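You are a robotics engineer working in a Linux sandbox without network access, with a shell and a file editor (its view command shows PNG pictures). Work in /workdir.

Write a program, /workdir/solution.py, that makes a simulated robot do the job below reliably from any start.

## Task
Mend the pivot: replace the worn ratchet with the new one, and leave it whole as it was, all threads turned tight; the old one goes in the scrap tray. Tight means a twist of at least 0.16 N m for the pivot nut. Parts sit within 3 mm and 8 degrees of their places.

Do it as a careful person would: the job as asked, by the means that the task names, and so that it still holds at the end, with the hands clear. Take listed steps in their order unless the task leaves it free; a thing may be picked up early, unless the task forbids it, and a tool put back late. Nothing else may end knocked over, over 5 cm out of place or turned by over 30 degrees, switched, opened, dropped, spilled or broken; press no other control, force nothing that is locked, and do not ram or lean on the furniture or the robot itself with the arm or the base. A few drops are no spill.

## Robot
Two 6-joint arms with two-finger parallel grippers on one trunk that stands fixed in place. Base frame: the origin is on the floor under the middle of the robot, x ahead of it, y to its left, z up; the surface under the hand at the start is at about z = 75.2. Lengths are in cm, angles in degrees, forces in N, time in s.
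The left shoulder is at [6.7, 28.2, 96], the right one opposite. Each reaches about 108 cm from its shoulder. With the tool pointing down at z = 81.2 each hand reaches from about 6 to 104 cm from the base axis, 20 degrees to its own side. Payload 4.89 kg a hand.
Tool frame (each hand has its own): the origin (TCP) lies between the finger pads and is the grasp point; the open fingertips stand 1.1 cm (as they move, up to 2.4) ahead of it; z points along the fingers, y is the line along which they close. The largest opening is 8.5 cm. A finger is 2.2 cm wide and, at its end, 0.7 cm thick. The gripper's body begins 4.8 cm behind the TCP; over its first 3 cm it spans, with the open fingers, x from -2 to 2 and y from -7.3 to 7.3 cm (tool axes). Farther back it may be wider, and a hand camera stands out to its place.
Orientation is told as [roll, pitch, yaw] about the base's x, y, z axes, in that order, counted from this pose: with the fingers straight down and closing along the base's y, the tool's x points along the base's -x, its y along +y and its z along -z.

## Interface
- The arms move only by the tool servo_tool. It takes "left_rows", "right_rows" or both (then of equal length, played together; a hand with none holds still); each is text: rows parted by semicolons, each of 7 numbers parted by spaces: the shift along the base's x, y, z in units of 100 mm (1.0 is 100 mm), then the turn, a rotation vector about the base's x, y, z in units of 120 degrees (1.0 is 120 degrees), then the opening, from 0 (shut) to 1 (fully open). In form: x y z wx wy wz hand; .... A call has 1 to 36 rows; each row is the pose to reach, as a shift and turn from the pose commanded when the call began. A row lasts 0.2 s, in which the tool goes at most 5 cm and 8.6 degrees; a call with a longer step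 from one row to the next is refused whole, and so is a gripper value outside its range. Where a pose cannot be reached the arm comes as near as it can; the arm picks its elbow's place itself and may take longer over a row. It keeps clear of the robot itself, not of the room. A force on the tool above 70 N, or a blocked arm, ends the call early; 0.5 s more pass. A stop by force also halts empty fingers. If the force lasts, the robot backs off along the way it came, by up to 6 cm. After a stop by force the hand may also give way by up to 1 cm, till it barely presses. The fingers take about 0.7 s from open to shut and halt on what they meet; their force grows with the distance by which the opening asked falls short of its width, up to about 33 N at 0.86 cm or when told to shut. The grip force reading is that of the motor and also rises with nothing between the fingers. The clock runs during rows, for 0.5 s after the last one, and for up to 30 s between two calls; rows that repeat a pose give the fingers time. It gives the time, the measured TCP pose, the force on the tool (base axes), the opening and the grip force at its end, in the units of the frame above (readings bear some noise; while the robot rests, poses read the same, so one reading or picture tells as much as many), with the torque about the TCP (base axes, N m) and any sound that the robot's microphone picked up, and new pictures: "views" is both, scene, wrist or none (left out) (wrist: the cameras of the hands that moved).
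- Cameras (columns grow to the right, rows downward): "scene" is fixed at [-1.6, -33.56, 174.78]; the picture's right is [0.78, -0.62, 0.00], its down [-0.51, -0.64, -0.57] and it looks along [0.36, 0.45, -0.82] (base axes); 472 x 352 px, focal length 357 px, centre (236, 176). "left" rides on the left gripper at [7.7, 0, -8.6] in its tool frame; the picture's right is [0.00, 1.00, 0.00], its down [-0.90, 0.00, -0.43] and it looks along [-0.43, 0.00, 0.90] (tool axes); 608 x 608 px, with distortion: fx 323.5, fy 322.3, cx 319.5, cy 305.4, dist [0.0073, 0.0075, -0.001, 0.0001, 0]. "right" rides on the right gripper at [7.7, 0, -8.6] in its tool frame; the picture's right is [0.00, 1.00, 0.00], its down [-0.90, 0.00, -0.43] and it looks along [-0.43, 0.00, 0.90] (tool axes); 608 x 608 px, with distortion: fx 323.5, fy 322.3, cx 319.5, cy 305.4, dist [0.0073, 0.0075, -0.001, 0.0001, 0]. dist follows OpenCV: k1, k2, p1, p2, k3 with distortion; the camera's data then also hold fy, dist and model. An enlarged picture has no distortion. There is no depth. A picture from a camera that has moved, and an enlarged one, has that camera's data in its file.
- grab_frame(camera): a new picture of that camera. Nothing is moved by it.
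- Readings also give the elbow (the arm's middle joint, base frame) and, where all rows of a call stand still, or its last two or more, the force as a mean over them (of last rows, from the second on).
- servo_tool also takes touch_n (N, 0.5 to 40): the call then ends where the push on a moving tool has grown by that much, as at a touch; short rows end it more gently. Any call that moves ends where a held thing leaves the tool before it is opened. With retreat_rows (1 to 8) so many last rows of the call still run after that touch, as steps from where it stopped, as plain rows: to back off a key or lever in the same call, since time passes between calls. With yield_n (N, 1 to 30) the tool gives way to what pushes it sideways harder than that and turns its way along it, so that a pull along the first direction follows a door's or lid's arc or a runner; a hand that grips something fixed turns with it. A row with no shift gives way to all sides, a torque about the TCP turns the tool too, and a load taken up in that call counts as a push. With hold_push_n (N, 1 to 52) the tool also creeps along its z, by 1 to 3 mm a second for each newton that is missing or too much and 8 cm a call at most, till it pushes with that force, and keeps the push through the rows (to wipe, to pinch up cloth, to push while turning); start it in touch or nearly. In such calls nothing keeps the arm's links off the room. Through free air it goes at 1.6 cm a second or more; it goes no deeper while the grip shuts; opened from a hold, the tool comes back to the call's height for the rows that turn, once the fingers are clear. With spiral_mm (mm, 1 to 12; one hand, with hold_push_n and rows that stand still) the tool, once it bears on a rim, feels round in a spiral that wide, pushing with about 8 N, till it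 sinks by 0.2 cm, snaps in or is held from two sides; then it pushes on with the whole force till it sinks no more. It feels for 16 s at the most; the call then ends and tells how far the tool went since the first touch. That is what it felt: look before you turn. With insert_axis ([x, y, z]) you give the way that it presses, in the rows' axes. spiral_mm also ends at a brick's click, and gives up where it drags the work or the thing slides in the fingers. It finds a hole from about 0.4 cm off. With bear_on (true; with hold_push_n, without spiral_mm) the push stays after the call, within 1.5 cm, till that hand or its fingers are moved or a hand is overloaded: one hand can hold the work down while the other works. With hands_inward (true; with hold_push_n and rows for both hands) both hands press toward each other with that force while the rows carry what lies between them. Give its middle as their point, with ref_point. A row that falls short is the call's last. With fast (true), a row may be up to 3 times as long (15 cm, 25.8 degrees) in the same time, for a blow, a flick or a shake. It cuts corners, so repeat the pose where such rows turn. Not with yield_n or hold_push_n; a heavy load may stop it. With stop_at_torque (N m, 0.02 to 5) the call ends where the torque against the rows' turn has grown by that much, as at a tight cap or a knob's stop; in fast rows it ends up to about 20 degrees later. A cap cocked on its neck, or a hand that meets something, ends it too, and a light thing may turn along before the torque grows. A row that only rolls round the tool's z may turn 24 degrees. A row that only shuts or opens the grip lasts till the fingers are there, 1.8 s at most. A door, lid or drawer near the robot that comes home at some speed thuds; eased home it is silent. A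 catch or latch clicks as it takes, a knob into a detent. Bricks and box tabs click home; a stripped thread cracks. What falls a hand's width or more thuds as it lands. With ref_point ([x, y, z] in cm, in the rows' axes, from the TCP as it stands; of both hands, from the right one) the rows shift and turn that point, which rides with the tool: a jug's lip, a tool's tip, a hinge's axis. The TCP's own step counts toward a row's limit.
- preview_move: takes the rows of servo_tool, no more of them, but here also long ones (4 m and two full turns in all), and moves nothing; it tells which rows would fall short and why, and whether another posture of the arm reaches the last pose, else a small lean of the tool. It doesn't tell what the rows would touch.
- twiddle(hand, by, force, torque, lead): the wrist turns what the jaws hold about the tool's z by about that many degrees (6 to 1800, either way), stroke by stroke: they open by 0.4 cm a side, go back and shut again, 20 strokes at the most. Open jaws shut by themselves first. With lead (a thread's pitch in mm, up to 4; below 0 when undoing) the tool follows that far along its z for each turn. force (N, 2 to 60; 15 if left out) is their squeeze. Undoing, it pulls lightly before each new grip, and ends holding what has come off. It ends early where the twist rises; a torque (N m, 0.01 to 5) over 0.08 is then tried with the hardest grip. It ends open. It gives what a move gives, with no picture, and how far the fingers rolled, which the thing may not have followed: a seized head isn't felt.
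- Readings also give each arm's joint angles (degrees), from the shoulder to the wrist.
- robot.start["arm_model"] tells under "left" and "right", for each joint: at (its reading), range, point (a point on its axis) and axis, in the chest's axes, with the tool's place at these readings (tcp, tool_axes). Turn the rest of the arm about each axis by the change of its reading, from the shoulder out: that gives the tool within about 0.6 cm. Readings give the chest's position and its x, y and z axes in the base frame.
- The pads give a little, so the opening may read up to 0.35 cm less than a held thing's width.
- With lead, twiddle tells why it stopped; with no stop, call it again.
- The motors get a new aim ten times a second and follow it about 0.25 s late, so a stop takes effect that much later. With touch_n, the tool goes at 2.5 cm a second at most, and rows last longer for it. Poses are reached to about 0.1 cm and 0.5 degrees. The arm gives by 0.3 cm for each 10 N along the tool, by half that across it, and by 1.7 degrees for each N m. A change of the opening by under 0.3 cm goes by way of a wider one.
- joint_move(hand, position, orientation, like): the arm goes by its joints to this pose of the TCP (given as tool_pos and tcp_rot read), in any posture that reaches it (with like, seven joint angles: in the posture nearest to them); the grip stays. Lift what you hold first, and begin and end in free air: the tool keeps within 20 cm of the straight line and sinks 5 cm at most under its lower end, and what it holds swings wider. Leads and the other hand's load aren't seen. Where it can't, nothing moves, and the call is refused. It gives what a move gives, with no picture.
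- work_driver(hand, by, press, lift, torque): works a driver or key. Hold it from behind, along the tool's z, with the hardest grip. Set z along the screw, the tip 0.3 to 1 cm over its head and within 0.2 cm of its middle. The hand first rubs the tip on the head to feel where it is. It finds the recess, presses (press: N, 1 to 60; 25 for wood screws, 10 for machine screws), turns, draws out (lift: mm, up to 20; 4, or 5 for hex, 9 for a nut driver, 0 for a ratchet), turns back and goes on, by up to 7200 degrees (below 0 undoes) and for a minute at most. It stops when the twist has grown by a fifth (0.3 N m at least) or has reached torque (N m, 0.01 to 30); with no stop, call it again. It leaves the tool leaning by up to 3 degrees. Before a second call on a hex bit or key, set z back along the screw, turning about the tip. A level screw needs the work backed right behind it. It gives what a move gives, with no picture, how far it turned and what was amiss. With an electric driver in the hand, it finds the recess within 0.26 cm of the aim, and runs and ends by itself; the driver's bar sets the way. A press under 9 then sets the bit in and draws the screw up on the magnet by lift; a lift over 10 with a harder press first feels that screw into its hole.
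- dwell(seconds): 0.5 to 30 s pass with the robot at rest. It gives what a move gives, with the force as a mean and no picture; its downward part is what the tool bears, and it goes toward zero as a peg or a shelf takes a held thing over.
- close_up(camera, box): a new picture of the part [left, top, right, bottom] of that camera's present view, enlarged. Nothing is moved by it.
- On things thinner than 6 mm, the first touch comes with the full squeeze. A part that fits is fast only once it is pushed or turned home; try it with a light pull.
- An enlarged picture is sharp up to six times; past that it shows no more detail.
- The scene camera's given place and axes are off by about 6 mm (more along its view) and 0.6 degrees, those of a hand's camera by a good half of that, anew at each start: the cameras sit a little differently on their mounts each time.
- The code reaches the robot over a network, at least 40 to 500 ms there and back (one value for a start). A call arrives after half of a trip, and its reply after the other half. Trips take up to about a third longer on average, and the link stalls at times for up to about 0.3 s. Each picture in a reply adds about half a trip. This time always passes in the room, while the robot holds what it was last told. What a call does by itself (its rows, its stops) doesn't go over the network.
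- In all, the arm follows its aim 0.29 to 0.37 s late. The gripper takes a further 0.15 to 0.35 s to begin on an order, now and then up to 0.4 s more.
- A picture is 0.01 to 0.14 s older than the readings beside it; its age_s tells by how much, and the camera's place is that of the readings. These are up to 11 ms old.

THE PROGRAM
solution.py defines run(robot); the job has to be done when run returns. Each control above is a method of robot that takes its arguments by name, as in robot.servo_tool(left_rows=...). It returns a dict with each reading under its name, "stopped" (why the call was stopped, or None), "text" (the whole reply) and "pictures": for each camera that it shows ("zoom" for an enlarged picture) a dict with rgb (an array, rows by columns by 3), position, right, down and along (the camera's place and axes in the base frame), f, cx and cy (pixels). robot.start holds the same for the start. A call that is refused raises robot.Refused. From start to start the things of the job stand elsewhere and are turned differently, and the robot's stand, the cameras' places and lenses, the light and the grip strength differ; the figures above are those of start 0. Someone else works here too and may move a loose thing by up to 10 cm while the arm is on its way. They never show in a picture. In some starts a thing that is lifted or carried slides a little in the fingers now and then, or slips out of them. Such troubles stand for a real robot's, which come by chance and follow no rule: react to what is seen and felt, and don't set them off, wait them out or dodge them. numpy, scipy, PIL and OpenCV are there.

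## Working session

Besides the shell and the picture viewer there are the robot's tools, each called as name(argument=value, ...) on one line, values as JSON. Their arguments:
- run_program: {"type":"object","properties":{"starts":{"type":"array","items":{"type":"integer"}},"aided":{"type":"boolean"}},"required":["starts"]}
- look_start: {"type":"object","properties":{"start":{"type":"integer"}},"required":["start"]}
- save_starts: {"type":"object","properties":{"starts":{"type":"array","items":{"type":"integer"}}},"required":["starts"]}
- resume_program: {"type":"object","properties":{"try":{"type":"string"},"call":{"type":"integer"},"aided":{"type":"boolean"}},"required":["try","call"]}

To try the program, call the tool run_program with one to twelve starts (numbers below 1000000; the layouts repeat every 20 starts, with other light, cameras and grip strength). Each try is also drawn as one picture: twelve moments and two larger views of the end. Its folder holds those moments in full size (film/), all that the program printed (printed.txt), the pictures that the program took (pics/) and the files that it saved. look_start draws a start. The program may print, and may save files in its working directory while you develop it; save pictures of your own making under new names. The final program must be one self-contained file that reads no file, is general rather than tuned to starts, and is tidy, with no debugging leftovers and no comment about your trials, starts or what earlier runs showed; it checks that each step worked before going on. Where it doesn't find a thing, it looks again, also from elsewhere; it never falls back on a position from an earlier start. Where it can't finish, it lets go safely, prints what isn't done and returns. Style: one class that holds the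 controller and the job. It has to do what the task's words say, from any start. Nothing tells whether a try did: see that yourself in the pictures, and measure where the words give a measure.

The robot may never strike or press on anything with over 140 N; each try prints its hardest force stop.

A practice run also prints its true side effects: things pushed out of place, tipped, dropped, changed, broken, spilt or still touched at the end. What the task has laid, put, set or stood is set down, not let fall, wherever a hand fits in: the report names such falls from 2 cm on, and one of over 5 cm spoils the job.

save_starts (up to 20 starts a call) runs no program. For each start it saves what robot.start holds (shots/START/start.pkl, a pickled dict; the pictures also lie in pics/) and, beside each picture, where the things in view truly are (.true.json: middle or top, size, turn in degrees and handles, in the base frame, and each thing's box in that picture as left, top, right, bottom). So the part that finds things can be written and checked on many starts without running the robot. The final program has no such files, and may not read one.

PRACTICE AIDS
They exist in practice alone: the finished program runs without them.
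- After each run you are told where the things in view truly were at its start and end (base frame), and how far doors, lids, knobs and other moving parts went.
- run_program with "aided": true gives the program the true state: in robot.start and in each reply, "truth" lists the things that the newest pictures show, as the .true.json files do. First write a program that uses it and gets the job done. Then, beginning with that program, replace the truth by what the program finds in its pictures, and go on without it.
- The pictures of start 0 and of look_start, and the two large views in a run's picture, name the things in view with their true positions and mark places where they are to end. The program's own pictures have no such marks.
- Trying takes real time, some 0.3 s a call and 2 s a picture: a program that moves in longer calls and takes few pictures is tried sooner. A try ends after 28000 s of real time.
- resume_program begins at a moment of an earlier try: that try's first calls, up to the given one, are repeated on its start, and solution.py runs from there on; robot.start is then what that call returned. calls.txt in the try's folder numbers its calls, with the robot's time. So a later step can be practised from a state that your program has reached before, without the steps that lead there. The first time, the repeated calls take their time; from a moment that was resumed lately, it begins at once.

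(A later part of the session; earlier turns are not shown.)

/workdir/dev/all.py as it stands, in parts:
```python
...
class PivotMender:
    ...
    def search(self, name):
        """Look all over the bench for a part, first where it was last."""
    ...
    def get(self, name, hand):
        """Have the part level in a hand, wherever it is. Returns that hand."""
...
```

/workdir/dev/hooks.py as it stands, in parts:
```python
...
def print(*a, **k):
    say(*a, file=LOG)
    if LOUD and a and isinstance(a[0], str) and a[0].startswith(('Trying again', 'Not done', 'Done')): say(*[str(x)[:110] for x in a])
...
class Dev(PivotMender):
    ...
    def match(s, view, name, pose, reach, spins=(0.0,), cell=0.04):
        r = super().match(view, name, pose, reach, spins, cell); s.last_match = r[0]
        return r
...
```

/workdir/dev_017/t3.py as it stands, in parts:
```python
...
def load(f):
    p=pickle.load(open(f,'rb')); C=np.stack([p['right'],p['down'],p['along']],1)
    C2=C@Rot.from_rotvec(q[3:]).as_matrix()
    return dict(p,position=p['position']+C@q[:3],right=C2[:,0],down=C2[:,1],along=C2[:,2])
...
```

```bash
cd /workdir; cat > dev/drops.py <<'EOF'
import sys, re, glob, pickle, numpy as np
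run = sys.argv[1]
for d in sorted(glob.glob(f'/workdir/runs/{run}_start*'), key=lambda s: int(s.split('start')[-1])):
    L = open(d + '/log.txt').read().split('\n'); P = None; print(d.split('/')[-1])
    views = sorted(glob.glob(d + '/v*.pkl')); n = 0; out = ''; last = None; cnt = 0
    for i, l in enumerate(L):
        m = re.match(r'#(\d+)', l)
        if m: n = int(m[1])
        m = re.search(r'pivot \[ *([-\d.]+) +([-\d.]+) +([-\d.]+) *\]', l)
        if m and l.startswith('=='): P = np.array([float(x) for x in m.groups()])
        if l.startswith('DROP'):
            name = l[5:l.index(' from')]; where = None
            for f in [f for f in views if int(re.findall(r'v(\d+)', f)[-1]) > n][:14]:
                t = pickle.load(open(f, 'rb'))['truth'].get(name)
                if t: where = ((np.array(t['centre']) - [P[0], P[1], 75.0]).round(1).tolist(), 'tilt', t['tilt']); break
            out += f'\n  #{n} {l[5:]} -> {where} '; last = None
        elif l.startswith(('Trying again', 'RuntimeError')) and 'on purpose' not in l:
            t = re.sub(r'(Trying again: |RuntimeError: |the |right |stopped in row \d+ )', '', l)[:34]
            if t != last: out += ('\n  ! ' if l.startswith('Run') else ' | ') + t
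            else: out += '+'
            last = t
    print(out[1:] if out.startswith('\n') else out)
EOF
python3 dev/drops.py 025
```

```text
025_start0
  #112 visor carrier from [  7. -44. -17.] -> ([5.9, -37.6, 0.7], 'tilt', 0) 
  #165 new ratchet from [-5. -6.  5.] -> ([-13.3, -9.7, 1.1], 'tilt', 180)  | robot refused: row 1 steps farther+++
  #201 new ratchet from [ -4. -32. -17.] -> ([-15.4, -18.4, 1.9], 'tilt', 155)  | fingers did not close on new ratch+ | new ratchet is nowhere to be seen.
  ! new ratchet is nowhere to be seen
025_start1
 | (hand): held thing left tool; comm
  #145 worn ratchet from [-10.   9.   3.] -> ([-10.2, 12.1, 2.6], 'tilt', 123)  | worn ratchet is nowhere to be seen++++++++
025_start2
  #109 visor carrier from [ -5. -45. -17.] -> ([-4.0, -37.2, 0.7], 'tilt', 0) 
  #139 worn ratchet from [-3.  3.  7.] -> ([-6.8, 17.7, 1.1], 'tilt', 0) 
  #244 visor carrier from [ -2. -17.   1.] -> ([-2.2, -21.0, 1.1], 'tilt', 0)  | pivot cover is not where it was.
025_start3
  #131 damper ring from [ -6. -55. -17.] -> ([-7.2, -50.3, 0.3], 'tilt', 180) 
  #168 new ratchet from [-1. -1.  7.] -> ([-25.1, -16.1, 1.2], 'tilt', 97)  | new ratchet is nowhere to be seen.+++++++
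  ! new ratchet is nowhere to be seen
025_start4
  #81 pivot nut from [  7. -23. -16.] -> ([6.2, -21.5, 1.3], 'tilt', 0) 
  #126 damper ring from [  2. -19. -11.] -> ([2.2, -18.9, 1.6], 'tilt', 24) 
  #163 new ratchet from [-2. -2.  7.] -> ([-0.6, -22.0, 1.1], 'tilt', 0)  | a finger met something beside damp | fingers did not close on damper ri | a finger met something beside damp+ | (hand): arm was blocked (forearm o+++ | (hand): arm was blocked; commanded
  ! (hand): arm was blocked (forearm o
025_start5
  #100 pivot cover from [ -1. -24. -17.] -> ([-0.5, -23.4, 3.0], 'tilt', 66)  | pivot cover is nowhere to be seen.+++++++
  ! pivot cover is nowhere to be seen
025_start6
  #110 visor carrier from [ -4. -32. -17.] -> ([-2.9, -30.3, 0.7], 'tilt', 180) 
  #237 pivot cover from [  5. -42. -17.] -> ([5.3, -47.0, 0.3], 'tilt', 0)  | hand met something on its way down
  #283 pivot nut from [  5. -15.  -2.] -> ([4.0, -17.0, 2.0], 'tilt', 90)  | a finger met something beside pivo++ | hand met something on its way down | a finger met something beside pivo+ | hand does not reach its goal. | pivot nut is not where it was.
  ! hand does not reach its goal
025_start7
  #113 visor carrier from [ -6. -53. -17.] -> ([-4.6, -48.4, 1.3], 'tilt', 90)  | visor carrier is nowhere to be see++++++++
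025_start8
  #81 pivot nut from [  6. -20.  -9.] -> ([16.4, -13.7, 0.9], 'tilt', 160) 
  #111 visor carrier from [ -5. -44. -17.] -> ([-4.9, -39.2, 2.8], 'tilt', 50)  | visor carrier is nowhere to be see++++++++
025_start9
  #80 pivot nut from [  6. -18.  -6.] -> ([5.1, -15.8, 1.3], 'tilt', 0) 
  #125 damper ring from [  1. -14.   1.] -> ([6.1, -13.3, 1.1], 'tilt', 180)  | (hand): arm was blocked (forearm o
  #228 visor carrier from [-0. -4.  8.] -> ([3.8, -21.5, 1.5], 'tilt', 157)  | a finger met something beside viso | pivot cover is not where it was.
  #333 pivot cover from [ 12. -43. -17.] -> ([13.8, -49.2, 0.3], 'tilt', 0) 
  #388 pivot nut from [  1. -43. -17.] -> ([1.4, -46.5, 0.8], 'tilt', 12)  | hand met something on its way down
  #432 pivot nut from [  1. -39. -17.] -> ([-16.8, -73.4, 1.2], 'tilt', 90)  | hand met something on its way down | a finger met something beside pivo+++ | hand met something on its way down
  ! pivot nut is not where it was
025_start10
  #189 damper ring from [-0. -7.  6.] -> ([0.1, -19.4, 1.1], 'tilt', 0) 
025_start11
  #114 visor carrier from [  3. -16.   3.] -> ([8.6, -20.4, 1.1], 'tilt', 180)  | hand does not reach its goal.
  #190 damper ring from [0. 0. 7.] -> ([0.3, -1.8, 29.2], 'tilt', 8)  | damper ring is nowhere to be seen.+++++++
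  ! damper ring is nowhere to be seen
```

```bash
cd /workdir; ls; wc -l dev/*.py; cat dev/build.sh; cat dev/p1_head.py
```

```text
__pycache__
dev
dev_016
dev_017
pics
runs
shots
solution.py
start0
v
  1355 dev/all.py
    54 dev/base.py
    22 dev/drops.py
    24 dev/e1.py
    34 dev/e2.py
    29 dev/e3.py
    15 dev/e4.py
    11 dev/e5.py
    52 dev/e6.py
     5 dev/ed.py
    95 dev/hooks.py
    17 dev/mont.py
    16 dev/off.py
   212 dev/p1_head.py
   185 dev/p2_motion.py
   254 dev/p3_vision.py
   333 dev/p4_find.py
   371 dev/p5_job.py
     4 dev/p9_run.py
     8 dev/s1.py
     6 dev/s2.py
    26 dev/s3.py
    22 dev/s4.py
    11 dev/s5.py
    25 dev/s6.py
    25 dev/s7.py
    27 dev/s8.py
    48 dev/t1.py
     7 dev/t10.py
    20 dev/t11.py
     8 dev/t12.py
     6 dev/t13.py
    11 dev/t14.py
    12 dev/t15.py
    16 dev/t16.py
    17 dev/t17.py
    15 dev/t2.py
    36 dev/t3.py
    48 dev/t4.py
    19 dev/t5.py
    21 dev/t6.py
    13 dev/t7.py
    11 dev/t8.py
    12 dev/t9.py
  3558 total
#!/bin/bash
# build.sh SCRIPT  -> development solution.py ; build.sh -> final
cd /workdir
parts="dev/p1_head.py dev/p2_motion.py dev/p3_vision.py dev/p4_find.py"
[ -f dev/p5_job.py ] && parts="$parts dev/p5_job.py"
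cat $parts > dev/all.py
if [ -n "$1" ]; then cat dev/all.py dev/hooks.py dev/$1.py > solution.py; else cat dev/all.py dev/p9_run.py > solution.py; fi
python3 -m py_compile solution.py && wc -l solution.py
"""Replace the worn ratchet in the visor pivot of a helmet.

The stack on the stud is taken off part by part and laid on the bench, the worn
ratchet goes into the scrap tray, and the stack is built up again on the new one.
Lengths are in cm, angles in degrees, and poses are 4 x 4 frames.

Pivot frame: origin where the stud meets its plate, z up the stud, x toward the
guide pin. Part frame: origin at the bottom of the bore, z up, x along the tab.
"""
from itertools import product
from types import SimpleNamespace

import cv2
import numpy as np
from scipy.ndimage import maximum_filter1d
from scipy.optimize import least_squares
from scipy.spatial import cKDTree
from scipy.spatial.transform import Rotation

WORN, NEW, RING = "worn ratchet", "new ratchet", "damper ring"
CARRIER, COVER, NUT = "visor carrier", "pivot cover", "pivot nut"
POSTS = "stud and guide pin"

# The parts: width across the grip, thickness, bore radius, height of the seat on the stud.
WIDTH = {WORN: 4.0, NEW: 4.0, RING: 2.6, CARRIER: 3.2, COVER: 5.2, NUT: 2.6}
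THICK = {WORN: 0.7, NEW: 0.7, RING: 0.6, CARRIER: 0.7, COVER: 0.7, NUT: 1.1}
BORE = {WORN: 0.35, NEW: 0.35, RING: 0.35, CARRIER: 0.35, COVER: 0.35, NUT: 0.33}
SEAT = {WORN: 0.0, NEW: 0.0, RING: 0.7, CARRIER: 1.3, COVER: 2.0, NUT: 2.7}
TEETH, TOOTH_DEPTH = 18, 0.155
TAB_LENGTH, TAB_WIDTH = 4.1, 1.6
EXTENT = {name: TAB_LENGTH if name == CARRIER else width / 2 for name, width in WIDTH.items()}
STUD_RADIUS, STUD_SHOULDER, STUD_TOP, STUD_TIP_RADIUS = 0.3, 3.38, 3.62, 0.19
PIN_RADIUS, PIN_TOP, PIN_OFFSET = 0.25, 2.1, 3.3
PAWL_OFFSET, PAWL_TOP = 3.0, 0.9
THREAD_PITCH = 0.1
NUT_FACE, NUT_FLATS, NUT_CLEARANCE = 45.0, 2.4, 0.25
NUT_TORQUE = 0.26

# The bench.
TABLE_Z = 75.2
BOARD_ABOVE_TABLE = 0.6
PLATE_ABOVE_BOARD = 27.25
CARRY_HEIGHT = 8.0
TRAY_FLOOR, TRAY_RIM, TRAY_SIZE = 0.4, 2.8, (11.0, 9.0)

# The robot.
SIDE = {"right": -1.0, "left": 1.0}
POINTING_DOWN = np.diag([-1.0, 1.0, -1.0])
FULL_OPENING = 8.5
TIP_REACH = ([0, 2, 3, 4, 5, 6, 7, 8.5], [2.40, 2.40, 2.34, 2.24, 2.09, 1.89, 1.61, 1.08])
CAMERA_PLACE = np.array([7.7, 0.0, -8.6])
CAMERA_AXES = np.array([[0.0, -0.9033, -0.429], [1.0, 0.0, 0.0], [0.0, -0.429, 0.9033]])
WRIST_BACK, WRIST_STEP, WRIST_ASIDE = 24.2, 10.0, 13.4
YAW_LIMIT, WRIST_RANGE = 110.0, 160.0
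FINGER_WIDTH, TIP_CLEARANCE = 2.2, 0.06
RUN_IN, ASKEW = 11.0, 7.0
SLANTS = (0.0, 12.0, 22.0, 30.0, 36.0)
ARM_STIFFNESS = 33.0
TRIES, STROKES = 8, 10
ASKED_STOPS = ("as much as was asked", "by the amount asked")
# Yaw of the tool, and where the nut lies in the tool frame.
CALIBRATION_VIEWS = [(0, (0, 0, 7)), (-90, (0, 0, 4.5)), (-60, (7, 5, 4.5)), (0, (7, -5, 4.5)),
                     (45, (-2, 0, 13)), (90, (6, 0, 4.5)), (90, (0, 0, 4.5))]
# Where a hand looks over the bench from: ahead of the pivot, and out to its own side.
PARKING_VIEW = {"right": (8, 54), "left": (2, 20)}
SEARCH_VIEWS = {"right": [(-15, 19), (6, 22), (-20, 2), (-4, 36), (-8, 56), (14, 56)],
                "left": [(-15, 19), (6, 22), (-20, 2), (-4, 34)]}


class PivotMender:
    """Controller, vision and job."""

    def __init__(self, robot):
        self.robot = robot
        self.reading = dict(robot.start)
        self.lens = {hand: robot.start["pictures"][hand] for hand in SIDE}
        self.white = {hand: self.white_of(self.lens[hand]["rgb"]) for hand in SIDE}
        self.mount = {hand: self.frame(CAMERA_PLACE, CAMERA_AXES) for hand in SIDE}
        self.offset = {hand: np.zeros(3) for hand in SIDE}
        self.aim = {hand: self.tool(hand) for hand in SIDE}
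        self.opening = {hand: FULL_OPENING for hand in SIDE}
        self.held = {hand: None for hand in SIDE}
        self.hold = {hand: np.eye(4) for hand in SIDE}
        self.worker, self.scrapper = "right", "left"
        self.nut_height = SEAT[NUT]
        self.pivot = None
        self.board_z = TABLE_Z + BOARD_ABOVE_TABLE
        self.stack = [WORN, RING, CARRIER, COVER, NUT]
        self.lying = {}
        self.last_seen = {}
        self.failed_grips = []
        self.bench = {}
        self.sighted_by = None

    # ------------------------------------------------------------------ geometry

    @staticmethod
    def frame(position=(0, 0, 0), axes=None, yaw=0.0):
        pose = np.eye(4)
        pose[:3, :3] = Rotation.from_euler("z", yaw, degrees=True).as_matrix()
        if axes is not None:
            pose[:3, :3] = pose[:3, :3] @ Rotation.from_matrix(axes).as_matrix()
        pose[:3, 3] = position
        return pose

    def tool_frame(self, position, yaw, pitch=0.0, roll=0.0):
        turn = Rotation.from_euler("xy", [roll, pitch], degrees=True).as_matrix()
        return self.frame(position, turn @ POINTING_DOWN, yaw)

    def nudged(self, pose, step):
        """The pose shifted by step[:3] and turned by step[3:], in its own axes."""
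        return pose @ self.frame(step[:3], Rotation.from_rotvec(step[3:], degrees=True).as_matrix())

    def aimed(self, point, spot, yaw, pitch=0.0, roll=0.0):
        """The tool pose that has the point at that spot of the tool frame."""
        return self.tool_frame(point, yaw, pitch, roll) @ self.frame(-np.asarray(spot, float))

    @staticmethod
    def apply(pose, points):
        return np.asarray(points, float) @ pose[:3, :3].T + pose[:3, 3]

    @staticmethod
    def heading(pose):
        return float(np.degrees(np.arctan2(pose[1, 0], pose[0, 0])))

    @staticmethod
    def lean(pose):
        return float(np.degrees(np.arccos(min(1.0, abs(pose[2, 2])))))

    @staticmethod
    def wrap(angle, period=360.0):
        return (angle + period / 2) % period - period / 2

    @staticmethod
    def angles(tool):
        return Rotation.from_matrix(tool[:3, :3] @ POINTING_DOWN).as_euler("xyz", degrees=True)

    @staticmethod
    def tip(opening):
        """How far the fingertips stand ahead of the TCP."""
        return float(np.interp(opening, *TIP_REACH))

    def on_stud(self, height):
        return self.pivot @ self.frame((0, 0, height))

    def travel_z(self):
        if self.pivot is None:
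            return self.board_z + PLATE_ABOVE_BOARD + 15.0
        return self.pivot[2, 3] + SEAT[NUT] + THICK[NUT] + 5.0

    def helmet_hull(self):
        """Points on a convex hull of the helmet, and the height of its widest part."""
        around, along = np.meshgrid(np.linspace(0, 2 * np.pi, 120), np.linspace(-13.3, 14.0, 60))
        girth = np.sqrt(1 - (along / np.where(along < 0, 13.31, 23.0)) ** 2)
        girth = np.vstack([girth, girth[-1] * np.linspace(0, 1, 16)[:, None]])
        along = np.vstack([along, np.repeat(along[-1:], 16, axis=0)])
        around = around[:1]
        points = np.stack([14.3 * girth * np.cos(around) - 0.25, along,
                           12.3 * girth * np.sin(around) - 12.5], axis=-1).reshape(-1, 3)
        level = self.frame(self.pivot[:3, 3], yaw=self.heading(self.pivot))
        return self.apply(level, points), self.pivot[2, 3] - 12.5

    def gaps(self, hand, places, turn, opening):
        """The gap between the helmet and the arm, with the TCP at each place."""
        spread = 4.0 + 0.1 * opening
        gripper = np.array(
            [(0, side * (opening / 2 + 0.4), z, 1.2) for side in (-1, 1) for z in (1, -1)]
            + [(0, side * (spread - inward), z, 2.3) for side in (-1, 1)
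               for inward, z in ((0.8, -3), (0, -5.5), (0.5, -8))]
            + [(0, 0, z, 4.1) for z in np.arange(-8, -29, -2.5)]
            + [(7.7, 0, -9.5, 2.8), (4.5, 0, -11.5, 2.2), (0, 0, 1.5, min(opening / 2, 2.6))]
            + [(*self.hold[hand][:3, 3], EXTENT[name]) for name in [self.held[hand]] if name])
        centres = [places + turn @ ball[:3] for ball in gripper]
        radii = list(gripper[:, 3])

        wrist = places - WRIST_BACK * turn[:, 2]
        base = np.add(self.robot.start["arm_model"][hand]["point"][0], self.reading["chest position"])
        reach = wrist[:, :2] - base[:2]
        bearing = np.arctan2(reach[:, 1], reach[:, 0]) + SIDE[hand] * np.arcsin(
            np.minimum(1.0, WRIST_ASIDE / np.linalg.norm(reach, axis=1)))
        ahead = np.stack([np.cos(bearing), np.sin(bearing), 0 * bearing], axis=1)
        outward = SIDE[hand] * np.cross([0, 0, 1], ahead)
        back = -SIDE[hand] * np.cross(turn[:, 2], outward)
        back /= np.linalg.norm(back, axis=1, keepdims=True)
        knuckle = wrist + WRIST_STEP * back
        links = [wrist + back * WRIST_STEP / 2] + [knuckle + outward * d for d in np.arange(-2, 10, 2.5)]
        forearm = [knuckle + outward * WRIST_ASIDE + d * ([0, 0, 0.5] - 0.85 * ahead) for d in (0, 3, 6, 9)]
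        centres = np.array(centres + links + forearm)
        radii = np.array(radii + [4.7] * len(links) + [7.2] * len(forearm))

        hull, widest = self.helmet_hull()
        distance, nearest = cKDTree(hull).query(centres)
        middle = np.append(self.pivot[:2, 3], widest)
        inside = ((centres - hull[nearest]) * (hull[nearest] - middle)).sum(axis=-1) < 0
        return (np.where(inside, -distance, distance) - radii[:, None]).min(axis=0)

    def room(self, hand, tool, opening):
        """The least gap to the helmet on the way down and then in along the tool to that pose."""
        run_in = tool[:3, 3] - np.outer(np.linspace(0, RUN_IN, 9), tool[:3, 2])
        above = run_in[-1] + np.outer(np.arange(1.5, 24, 1.5), (0, 0, 1))
        return float(self.gaps(hand, np.vstack([run_in, above]), tool[:3, :3], opening).min())

    def lowered(self, hand, tool):
        """The tool pose straight over or under this one that carries a part lowest in safety."""
        name, ahead = self.held[hand], self.hold[hand][2, 3]
        levels = np.arange(self.travel_z(), self.board_z + CARRY_HEIGHT + ahead, -0.5)
        places = np.column_stack([np.tile(tool[:2, 3], (len(levels), 1)), levels])
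        clear = self.gaps(hand, places, tool[:3, :3], WIDTH[name]) > 1.5
        if np.linalg.norm(tool[:2, 3] - self.pivot[:2, 3]) < EXTENT[name] + 4.0:
            clear &= levels > self.pivot[2, 3] + STUD_TOP + 0.8 + ahead
        return self.frame(places[max(np.cumprod(clear).sum() - 1, 0)], tool[:3, :3])
```

```bash
cd /workdir; cat dev/p2_motion.py
```

```text
    # ------------------------------------------------------------------ motion

    def call(self, control, **arguments):
        try:
            reply = getattr(self.robot, control)(**arguments)
        except self.robot.Refused as refusal:
            raise RuntimeError(f"the robot refused: {refusal}") from refusal
        self.reading.update(reply)
        return reply

    def tool(self, hand):
        roll, pitch, yaw = self.reading[f"{hand}_tcp_rot"]
        return self.tool_frame(self.offset[hand] + self.reading[f"{hand}_tool_pos"], yaw, pitch, roll)

    def wound(self, hand):
        """How far the wrist is turned from the middle of its range, anticlockwise from above."""
        return SIDE[hand] * self.reading[f"{hand}_joint angles"][6]

    @staticmethod
    def step_between(origin, pose):
        turn = Rotation.from_matrix(pose[:3, :3] @ origin[:3, :3].T)
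        return np.append(pose[:3, 3] - origin[:3, 3], turn.as_rotvec(degrees=True))

    def stepped(self, pose, step):
        turn = Rotation.from_rotvec(step[3:], degrees=True).as_matrix()
        return self.frame(pose[:3, 3] + step[:3], turn @ pose[:3, :3])

    def send(self, hand, steps, **options):
        """Run rows, each a shift and a turn. Returns whether a touch or a twist ended them.

        The arm scatters round its aim, so rows are counted from an estimate of that aim,
        which follows the readings slowly, and not from the last reading."""
        steps = np.asarray(steps, float)
        rows = np.column_stack([steps / [10, 10, 10, 120, 120, 120],
                                np.full(len(steps), self.opening[hand] / FULL_OPENING)])
        text = ";".join(" ".join(f"{value:.5f}" for value in row) for row in rows)
        stopped = self.call("servo_tool", **{f"{hand}_rows": text}, **options)["stopped"]
        if self.held[hand]:
            self.last_seen[self.held[hand]] = self.tool(hand)[:3, 3]
        aim = self.stepped(self.aim[hand], steps[-1])
        miss = self.step_between(aim, self.tool(hand))
        if stopped or np.linalg.norm(miss[:3]) > 0.6 or np.linalg.norm(miss[3:]) > 3.0:
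            aim = self.tool(hand)
        elif steps.any() and np.linalg.norm(self.reading[f"{hand}_ft_force"]) < 2.0:
            aim = self.stepped(aim, 0.25 * miss)
        self.aim[hand] = aim
        if stopped and not any(words in stopped for words in ASKED_STOPS):
            raise RuntimeError(stopped)
        return bool(stopped)

    def slide(self, hand, shift, pace, **options):
        """Shift the tool at pace cm a row. Returns whether a touch ended the move."""
        count = int(np.clip(np.ceil(np.linalg.norm(shift) / pace), 1, 36))
        return self.send(hand, np.linspace(np.zeros(6), np.append(shift, np.zeros(3)), count + 1)[1:], **options)

    def rise(self, hand, height, pace=3.0, **options):
        return self.slide(hand, (0, 0, height), pace, **options)

    def line(self, hand, goal, pace):
        """Tool poses on the way to the goal, at most pace cm and 7 degrees apart."""
        first, last = (np.append(pose[:3, 3], self.angles(pose)) for pose in (self.aim[hand], goal))
        wound_yaw = self.wound(hand) - SIDE[hand] * self.reading[f"{hand}_joint angles"][0]
        first[5] = wound_yaw + self.wrap(first[5] - wound_yaw)
        count = max(np.linalg.norm(last[:3] - first[:3]) / pace, np.linalg.norm(last[3:] - first[3:]) / 7.0, 1)
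        return [self.tool_frame(step[:3], step[5], step[4], step[3])
                for step in np.linspace(first, last, int(np.ceil(count)) + 1)[1:]]

    def follow(self, hand, poses, **options):
        """Pass through the poses, one a row. Returns whether a touch ended the move."""
        while poses:
            steps = np.array([self.step_between(self.aim[hand], pose) for pose in poses[:36]])
            count = max(1, np.cumprod(np.linalg.norm(steps[:, 3:], axis=1) < 168.0).sum())
            if self.send(hand, steps[:count], **options):
                return True
            poses = poses[count:]
        return False

    def move(self, hand, goal, pace=3.0, **options):
        """Go straight to the goal at pace cm a row. Returns whether a touch ended the move."""
        for _ in range(2):
            if self.follow(hand, self.line(hand, goal, pace), **options):
                return True
            if np.linalg.norm(self.tool(hand)[:3, 3] - goal[:3, 3]) < 0.4:
                return False
        raise RuntimeError(f"the {hand} hand does not reach its goal")

    def set_fingers(self, hand, opening):
        self.opening[hand] = min(opening, FULL_OPENING)
        self.send(hand, np.zeros((1, 6)))

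    def travel(self, hand, goal):
        """Go to the goal, with the other hand out of the way."""
        for other in SIDE:
            if other != hand:
                self.rest(other)
        self.hop(hand, goal)

    def hop(self, hand, goal):
        """Go over the helmet to the goal; near the bench and in a tight place, go by touch."""
        step, level = self.step_between(self.tool(hand), goal), self.travel_z()
        if np.linalg.norm(np.cross(step[:3], goal[:3, 2])) > 2.0 or np.linalg.norm(step[3:]) > 5:
            if self.held[hand]:
                self.carry(hand, goal)
            else:
                self.withdraw(hand)
                if goal[2, 3] < level - 1.5:
                    self.move(hand, self.frame((0, 0, level - goal[2, 3])) @ goal)
        tight = goal[2, 3] < self.board_z + RUN_IN or goal[2, 3] < level - 8.0 and (
            self.lean(goal) > ASKEW or self.room(hand, goal, self.opening[hand]) < 2.5)
        if self.move(hand, goal, **({"pace": 1.0, "touch_n": 8.0} if tight else {})):
            raise RuntimeError(f"the {hand} hand met something on its way down")

    def carry(self, hand, goal):
        """Take the held part to over the goal without a halt, and low, so that it cannot fall far."""
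        self.back_out(hand)
        track = [self.lowered(hand, pose) for pose in [self.aim[hand]] + self.line(hand, goal, 1.0)]
        for pose, level in zip(track, maximum_filter1d([pose[2, 3] for pose in track], 5)):
            pose[2, 3] = level
        track[0][2, 3] = max(track[0][2, 3], self.aim[hand][2, 3])
        track[-1][2, 3] = max(track[-1][2, 3], goal[2, 3])
        track.insert(0, self.aim[hand])
        steps = np.array([self.step_between(*pair) for pair in zip(track, track[1:])])
        rows = np.maximum(np.linalg.norm(steps[:, :3], axis=1) / 4.4, np.linalg.norm(steps[:, 3:], axis=1) / 8.0)
        rows[0] = np.ceil(rows[0] - 0.1)
        ends, poses = np.cumsum(rows), []
        for row in np.append(np.arange(1.0, ends[-1]), ends[-1]):
            leg = np.searchsorted(ends, row)
            poses.append(self.stepped(track[leg + 1], steps[leg] * (row - ends[leg]) / max(rows[leg], 1e-6)))
        self.follow(hand, poses)

    def back_out(self, hand):
        """Draw a leaning tool out from under the helmet, along its axis."""
        tool = self.tool(hand)
        short = self.board_z + RUN_IN + 2.0 - tool[2, 3]
        if self.lean(tool) > ASKEW and short > 0.5:
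            self.slide(hand, short * tool[:3, 2] / tool[2, 2], 1.5)

    def withdraw(self, hand):
        """Lift a hand to the travelling level."""
        self.back_out(hand)
        short = self.travel_z() - self.tool(hand)[2, 3]
        if short > 1.5:
            self.rise(hand, short)

    def rest(self, hand):
        """Bring a hand to its own side, high over the bench."""
        middle = 0.0 if self.pivot is None else self.pivot[1, 3]
        aside = max(32.0, SIDE[hand] * middle + 28.0)
        here = self.tool(hand)[:3, 3]
        if SIDE[hand] * here[1] < aside - 2.0 or here[2] < self.travel_z() + 3.0:
            self.hop(hand, self.tool_frame((36.0, SIDE[hand] * aside, self.travel_z() + 8.0), 0.0))

    def grip(self, hand, name, pose):
        """Shut the fingers on a part that has that pose, and check that they hold it."""
        self.set_fingers(hand, 0.0)
        if not self.spans(hand, name):
            self.set_fingers(hand, max(WIDTH[name], self.reading[f"{hand}_opening"]) + 1.0)
            raise RuntimeError(f"the fingers did not close on the {name}")
        self.held[hand] = name
        self.last_seen[name] = pose[:3, 3]
        self.hold[hand] = np.linalg.inv(self.tool(hand)) @ pose
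        self.hold[hand][1, 3] = 0.0

    def release(self, hand):
        self.set_fingers(hand, max(WIDTH[self.held[hand]], self.reading[f"{hand}_opening"]) + 0.9)
        self.held[hand] = None

    def slant(self, hand):
        """How far the tool must lean toward its camera for the held part to be level."""
        up = self.hold[hand][:3, 2]
        slant = float(np.degrees(np.arctan2(-up[0], -up[2])))
        return slant if abs(slant) > ASKEW else 0.0

    def askew(self, hand):
        """Whether the held part sits in the fingers so that it cannot go on the stud."""
        return self.slant(hand) or self.held[hand] == CARRIER and abs(self.hold[hand][1, 0]) > 0.5

    def spans(self, hand, name):
        """Whether the fingers stand as far apart as the part is wide or long."""
        return 0.9 * WIDTH[name] - 0.25 < self.reading[f"{hand}_opening"] < WIDTH[name] / 2 + EXTENT[name] + 0.35

    def holds(self, hand):
        """Whether the part that the hand took is still between its fingers."""
        return self.held[hand] is not None and self.spans(hand, self.held[hand])
```

```bash
cd /workdir; cat dev/p3_vision.py
```

```text
    # ------------------------------------------------------------------ pictures

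    @staticmethod
    def white_of(rgb):
        """The colour that bright grey things have in this camera."""
        pixels = rgb.reshape(-1, 3).astype(float)
        most, least = pixels.max(axis=1), pixels.min(axis=1)
        grey = (most - least < 0.3 * most) & (most > np.median(most)) & (most < 250)
        return np.median(pixels[grey], axis=0) if grey.sum() > 100 else np.full(3, 170.0)

    def view_of(self, hand, picture):
        """A picture with the pose of the tool and of the calibrated camera."""
        turn = np.column_stack([picture[key] for key in ("right", "down", "along")]) @ CAMERA_AXES.T
        tool = self.frame(np.asarray(picture["position"]) - turn @ CAMERA_PLACE, turn)
        return SimpleNamespace(
            hand=hand, tool=tool, camera=tool @ self.mount[hand],
            image=(picture["rgb"] * (170.0 / self.white[hand])).astype(np.float32),
            focal=np.array([picture["f"], picture.get("fy", picture["f"])]),
            centre=np.array([picture["cx"], picture["cy"]]) - 0.5,
            dist=np.asarray(picture.get("dist", np.zeros(5)), float))

    def look(self, hand, point=None, span=None):
        """A new picture; with a point, enlarged to show about span cm around it."""
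        if point is None:
            picture = self.robot.grab_frame(camera=hand)["pictures"][hand]
        else:
            lens = self.lens[hand]
            seen = self.apply(np.linalg.inv(self.tool(hand) @ self.mount[hand]), point)
            middle = lens["f"] * seen[:2] / seen[2] + [lens["cx"], lens["cy"]]
            size = np.array(lens["rgb"].shape[1::-1])
            width = int(np.clip(lens["f"] * span / seen[2], 100, size.min()))
            left, top = (int(v) for v in np.clip(middle - width / 2, 0, size - width))
            picture = self.robot.close_up(
                camera=hand, box=[left, top, left + width, top + width])["pictures"]["zoom"]
        view = self.view_of(hand, picture)
        self.offset[hand] += 0.3 * (view.tool[:3, 3] - self.tool(hand)[:3, 3])
        return view

    @staticmethod
    def project(view, points):
        seen = (np.asarray(points) - view.camera[:3, 3]) @ view.camera[:3, :3]
        depth = np.maximum(seen[..., 2], 0.1)
        x, y = np.clip(seen[..., 0] / depth, -3, 3), np.clip(seen[..., 1] / depth, -3, 3)
        k1, k2, p1, p2, k3 = view.dist
        r2 = x * x + y * y
        gain = 1 + r2 * (k1 + r2 * (k2 + r2 * k3))
        bent = np.stack([x * gain + 2 * p1 * x * y + p2 * (r2 + 2 * x * x),
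                         y * gain + 2 * p2 * x * y + p1 * (r2 + 2 * y * y)], axis=-1)
        return bent * view.focal + view.centre

    @staticmethod
    def on_level(view, pixel, z):
        """Where the ray through a pixel meets the level z."""
        flat = cv2.undistortPoints(
            ((np.reshape(pixel, (-1, 1, 2)) - view.centre) / view.focal), np.eye(3), view.dist)[:, 0]
        rays = np.column_stack([flat, np.ones(len(flat))]) @ view.camera[:3, :3].T
        points = view.camera[:3, 3] + rays * (z - view.camera[2, 3]) / np.minimum(rays[:, 2:], -0.05)
        return points.reshape(np.shape(pixel)[:-1] + (3,))

    def grain(self, view, point):
        """The size of a pixel at the point."""
        return float(max(1.0, (point - view.camera[:3, 3]) @ view.camera[:3, 2]) / view.focal[0])

    def flatten(self, view, plane, half, cell):
        """The picture as it lies on the plane's x (columns) and y (rows); black where unseen."""
        ticks = np.arange(-round(half / cell), round(half / cell) + 1) * cell
        x, y = np.meshgrid(ticks, ticks)
        pixels = self.project(view, self.apply(plane, np.stack([x, y, 0 * x], axis=-1)))
        blur = 0.4 * cell / self.grain(view, plane[:3, 3])
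        image = cv2.GaussianBlur(view.image, (0, 0), min(blur, 6.0)) if blur > 0.5 else view.image
        return cv2.remap(image, pixels.astype(np.float32), None, cv2.INTER_LINEAR)

    @staticmethod
    def coloured(image, colour):
        """Mask of the pixels of a named colour."""
        r, g, b = (image[..., i] + 4.0 for i in range(3))
        if colour == "red":
            return (r > 2.0 * g) & (r > 1.9 * b) & (g < 1.35 * b) & (r > 45)
        if colour == "green":
            return (g > 1.35 * r) & (g > 1.25 * b) & (g > 28)
        if colour == "yellow":
            return (r > 2.2 * b) & (g > 1.9 * b) & (g > 0.7 * r)
        if colour == "brown":
            return (r > 1.2 * g) & (r < 1.9 * g) & (g > 1.15 * b)
        return np.maximum(np.maximum(r, g), b) < 1.25 * np.minimum(np.minimum(r, g), b)

    @staticmethod
    def blobs(mask, least):
        """The connected patches of a mask as arrays of pixels, largest first."""
        count, labels, stats, _ = cv2.connectedComponentsWithStats(mask.astype(np.uint8))
        order = sorted(range(1, count), key=lambda i: -stats[i, cv2.CC_STAT_AREA])
        return [np.argwhere(labels == i)[:, ::-1].astype(float)
                for i in order[:30] if stats[i, cv2.CC_STAT_AREA] >= least]

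    # ------------------------------------------------------------------ outlines

    @staticmethod
    def arc(radius, height, count, x=0.0):
        turn = np.linspace(0, 2 * np.pi, count + 1)
        return np.column_stack([x + radius * np.cos(turn), radius * np.sin(turn), 0 * turn + height])

    def rim(self, name):
        """The top outline of a part, counter-clockwise."""
        radius, top = WIDTH[name] / 2, THICK[name]
        if name == NUT:
            return self.arc(radius - 0.025, top, 72)
        if name == WORN:
            return self.arc(radius - 0.1, top, 72)
        if name == NEW:
            depth = TOOTH_DEPTH * np.resize([0, 0, 0.45, 0.97, 1, 0.97, 0.45, 0], 8 * TEETH + 1)
            return self.arc(radius - depth, top, 8 * TEETH)
        rim = self.arc(radius, top, 72)
        if name == CARRIER:
            half = TAB_WIDTH / 2
            root = np.sqrt(radius ** 2 - half ** 2)
            corners = [(root, -half, top), (TAB_LENGTH, -half, top), (TAB_LENGTH, half, top), (root, half, top)]
            tab = [np.linspace(a, b, 12, endpoint=False) for a, b in zip(corners, corners[1:])]
            rim = np.vstack([corners[3:], rim[rim[:, 0] < root - 0.03], *tab, corners[3:]])
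        return rim

    def edges(self, name, eye):
        """Points, tangents and weights of the edges that show from the eye (part frame)."""
        groups = []

        def add(line, share, facing=0):
            points, tangents = (line[1:] + line[:-1]) / 2, line[1:] - line[:-1]
            tangents = tangents / np.linalg.norm(tangents, axis=1, keepdims=True)
            sight = (eye - points) / np.linalg.norm(eye - points, axis=1, keepdims=True)
            keep = facing * (np.cross(tangents, [0, 0, 1]) * sight).sum(axis=1) >= 0.1 * facing
            groups.append((points[keep], tangents[keep], np.full(keep.sum(), share / len(points))))

        if name == POSTS:
            stack_top = SEAT[self.stack[-1]] + THICK[self.stack[-1]] if self.stack else 0.0
            posts = [(0.0, STUD_RADIUS, stack_top + 0.1, STUD_SHOULDER)]
            add(self.arc(STUD_TIP_RADIUS, STUD_TOP, 32), 0.4)
            add(self.arc(STUD_TIP_RADIUS, STUD_TOP, 32), 0.8, facing=-1)
            if CARRIER not in self.stack:
                posts.append((PIN_OFFSET, PIN_RADIUS, 0.1, PIN_TOP))
                add(self.arc(PIN_RADIUS, PIN_TOP, 32, PIN_OFFSET), 0.7)
            for x, radius, foot, top in posts:
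                across = np.cross([0, 0, 1], eye - [x, 0, 0])
                for side in (-radius, radius):
                    edge = [x, 0, 0] + side * across / np.linalg.norm(across)
                    add(np.linspace(edge + [0, 0, max(foot, top - 1.5)], edge + [0, 0, top], 13), 0.4)
        else:
            add(self.rim(name), 1.0)
            add(self.rim(name) - [0, 0, THICK[name]], 0.6, facing=1)
            for x in (0.0, PIN_OFFSET) if name == CARRIER else (0.0,):
                add(self.arc(BORE[name], THICK[name], 28, x), 0.5 if name == COVER or x else 0.8)
        points, tangents, weights = (np.concatenate(column) for column in zip(*groups))
        return points, tangents, weights / weights.sum()

    def match(self, view, name, pose, reach, spins=(0.0,), cell=0.04):
        """Best likeness and pose of a part slid within reach and spun in its own plane."""
        top = STUD_TOP if name == POSTS else THICK[name]
        extent = 6.0 if name == POSTS else EXTENT[name] + 1.2
        flat = self.flatten(view, pose @ self.frame((0, 0, top)), reach + extent, cell)
        flat = cv2.GaussianBlur(flat, (0, 0), 0.7)
        slope = cv2.Sobel(flat, cv2.CV_32F, 1, 0) + 1j * cv2.Sobel(flat, cv2.CV_32F, 0, 1)
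        energy = (np.abs(slope) ** 2).sum(axis=2).astype(np.float32)
        field = (slope ** 2).sum(axis=2) / (0.5 * energy + 0.7 * cv2.GaussianBlur(energy, (0, 0), 3.0) + 250.0)
        field = cv2.GaussianBlur(np.dstack([field.real, field.imag]).astype(np.float32), (0, 0), 0.7)
        middle, steps = len(field) // 2, int(reach / cell)
        window = 2 * steps + 1
        eye = self.apply(np.linalg.inv(pose), view.camera[:3, 3])

        def shadow(points):
            return (eye + (points - eye) * (top - eye[2]) / (points[:, 2:] - eye[2]))[:, :2]

        best = (-1.0, pose)
        for spin in spins:
            turn = self.frame(yaw=spin)
            points, tangents, weights = self.edges(name, self.apply(turn.T, eye))
            places = shadow(self.apply(turn, points))
            run = (shadow(self.apply(turn, points + 0.01 * tangents)) - places) @ [1, 1j]
            wanted = -(run / np.abs(run)) ** 2 * weights
            corners = np.clip(np.round(places / cell).astype(int) + middle - steps, 0, len(field) - window)
            score = np.zeros((window, window), np.float32)
            for (x, y), w in zip(corners, wanted):
                patch = field[y:y + window, x:x + window]
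                score += np.float32(w.real) * patch[..., 0] + np.float32(w.imag) * patch[..., 1]
            row, column = np.unravel_index(score.argmax(), score.shape)
            if score[row, column] > best[0]:
                shift = np.array([column - steps, row - steps, 0]) * cell
                best = (float(score[row, column]), pose @ self.frame(shift, yaw=spin))
        return best

    def snap(self, view, name, pose, reach):
        """For each edge point of the part, the picture's edge within reach of it."""
        points, tangents, weights = self.edges(name, self.apply(np.linalg.inv(pose), view.camera[:3, 3]))
        grain = self.grain(view, pose[:3, 3])
        pixels = self.project(view, self.apply(pose, points))
        along = self.project(view, self.apply(pose, points + 0.01 * tangents)) - pixels
        along /= np.linalg.norm(along, axis=1, keepdims=True)
        across = along[:, ::-1] * [1, -1]
        width = max(reach / grain, 2.0)
        offsets = np.arange(-np.ceil(2 * width) - 2, np.ceil(2 * width) + 3) / 2
        line = pixels[:, None] + offsets[:, None] * across[:, None]
        image = cv2.GaussianBlur(view.image, (0, 0), 1.0)
        profile = sum(cv2.remap(image, (line + k * along[:, None]).astype(np.float32), None,
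                                cv2.INTER_LINEAR, borderMode=cv2.BORDER_REPLICATE) for k in (-2, 0, 2)) / 3
        strength = np.linalg.norm(profile[:, 2:] - profile[:, :-2], axis=2)
        before, peak, after = strength[:, :-2], strength[:, 1:-1], strength[:, 2:]
        offsets = offsets[2:-2]
        merit = peak * (peak >= before) * (peak > after) * np.exp(-(offsets / width) ** 2)
        pick = np.arange(len(points)), merit.argmax(axis=1)
        fine = (after - before)[pick] / (4 * (2 * peak - before - after)[pick].clip(1e-3))
        found = pixels + (offsets[pick[1]] + fine.clip(-0.25, 0.25))[:, None] * across
        clear = (merit[pick] > 0) * peak[pick] ** 2 / (peak[pick] ** 2 + 4.0)
        return SimpleNamespace(view=view, points=points, found=found, across=across * grain,
                               weights=weights * clear, tolerance=max(0.025, 0.8 * grain))

    def refine(self, views, name, pose, spread, reach=0.12):
        """Fit the pose to the edges in the views; spread is how far each of its six
        numbers may stray. Returns the share of the edges that were found, and the pose."""
        spread, step = np.asarray(spread, float), np.zeros(6)

        def misses(sight, step):
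            pixels = self.project(sight.view, self.apply(self.nudged(pose, step), sight.points))
            return ((pixels - sight.found) * sight.across).sum(axis=1) / sight.tolerance

        for band in np.geomspace(reach, 0.05, 4):
            sights = [self.snap(view, name, self.nudged(pose, step), band) for view in views]
            weights = np.concatenate([sight.weights for sight in sights])
            for _ in range(3):
                errors = np.array([np.concatenate([misses(sight, step + probe) for sight in sights])
                                   for probe in np.vstack([np.zeros(6), 1e-3 * np.eye(6)])])
                slopes = (errors[1:] - errors[0]) / 1e-3
                trust = 100 * weights / (1 + (errors[0] * 0.04 / band) ** 2) ** 2
                step = step - np.linalg.solve((slopes * trust) @ slopes.T + np.diag(spread ** -2),
                                              (slopes * trust) @ errors[0] + step / spread ** 2)
        support = np.mean([sight.weights @ np.exp(-0.5 * misses(sight, step) ** 2) for sight in sights])
        return float(support), self.nudged(pose, step)

    def has_colour(self, view, name, pose):
        """Whether the top face has the part's colour; bare metal and gloss take on any."""
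        ring = np.vstack([self.arc(share * WIDTH[name] / 2, THICK[name], 24) for share in (0.5, 0.75)])
        pixels = self.project(view, self.apply(pose, ring)).astype(np.float32)
        face = cv2.remap(view.image, pixels[None], None, cv2.INTER_LINEAR)
        share = {colour: self.coloured(face, colour).mean() for colour in ("yellow", "brown", "grey")}
        if name in (NUT, COVER):
            return share["yellow"] < 0.5
        return share[{RING: "yellow", WORN: "brown"}.get(name, "grey")] > 0.5

    @staticmethod
    def spins(name, known):
        """The turns about its axis that a part has to be tried at."""
        if name == NEW:
            return np.linspace(-180 / TEETH, 180 / TEETH, 8, endpoint=False)
        if name == CARRIER:
            return np.arange(-20.0, 20.1, 2.0) if known else np.arange(0.0, 360.0, 4.0)
        return (0.0,)
```

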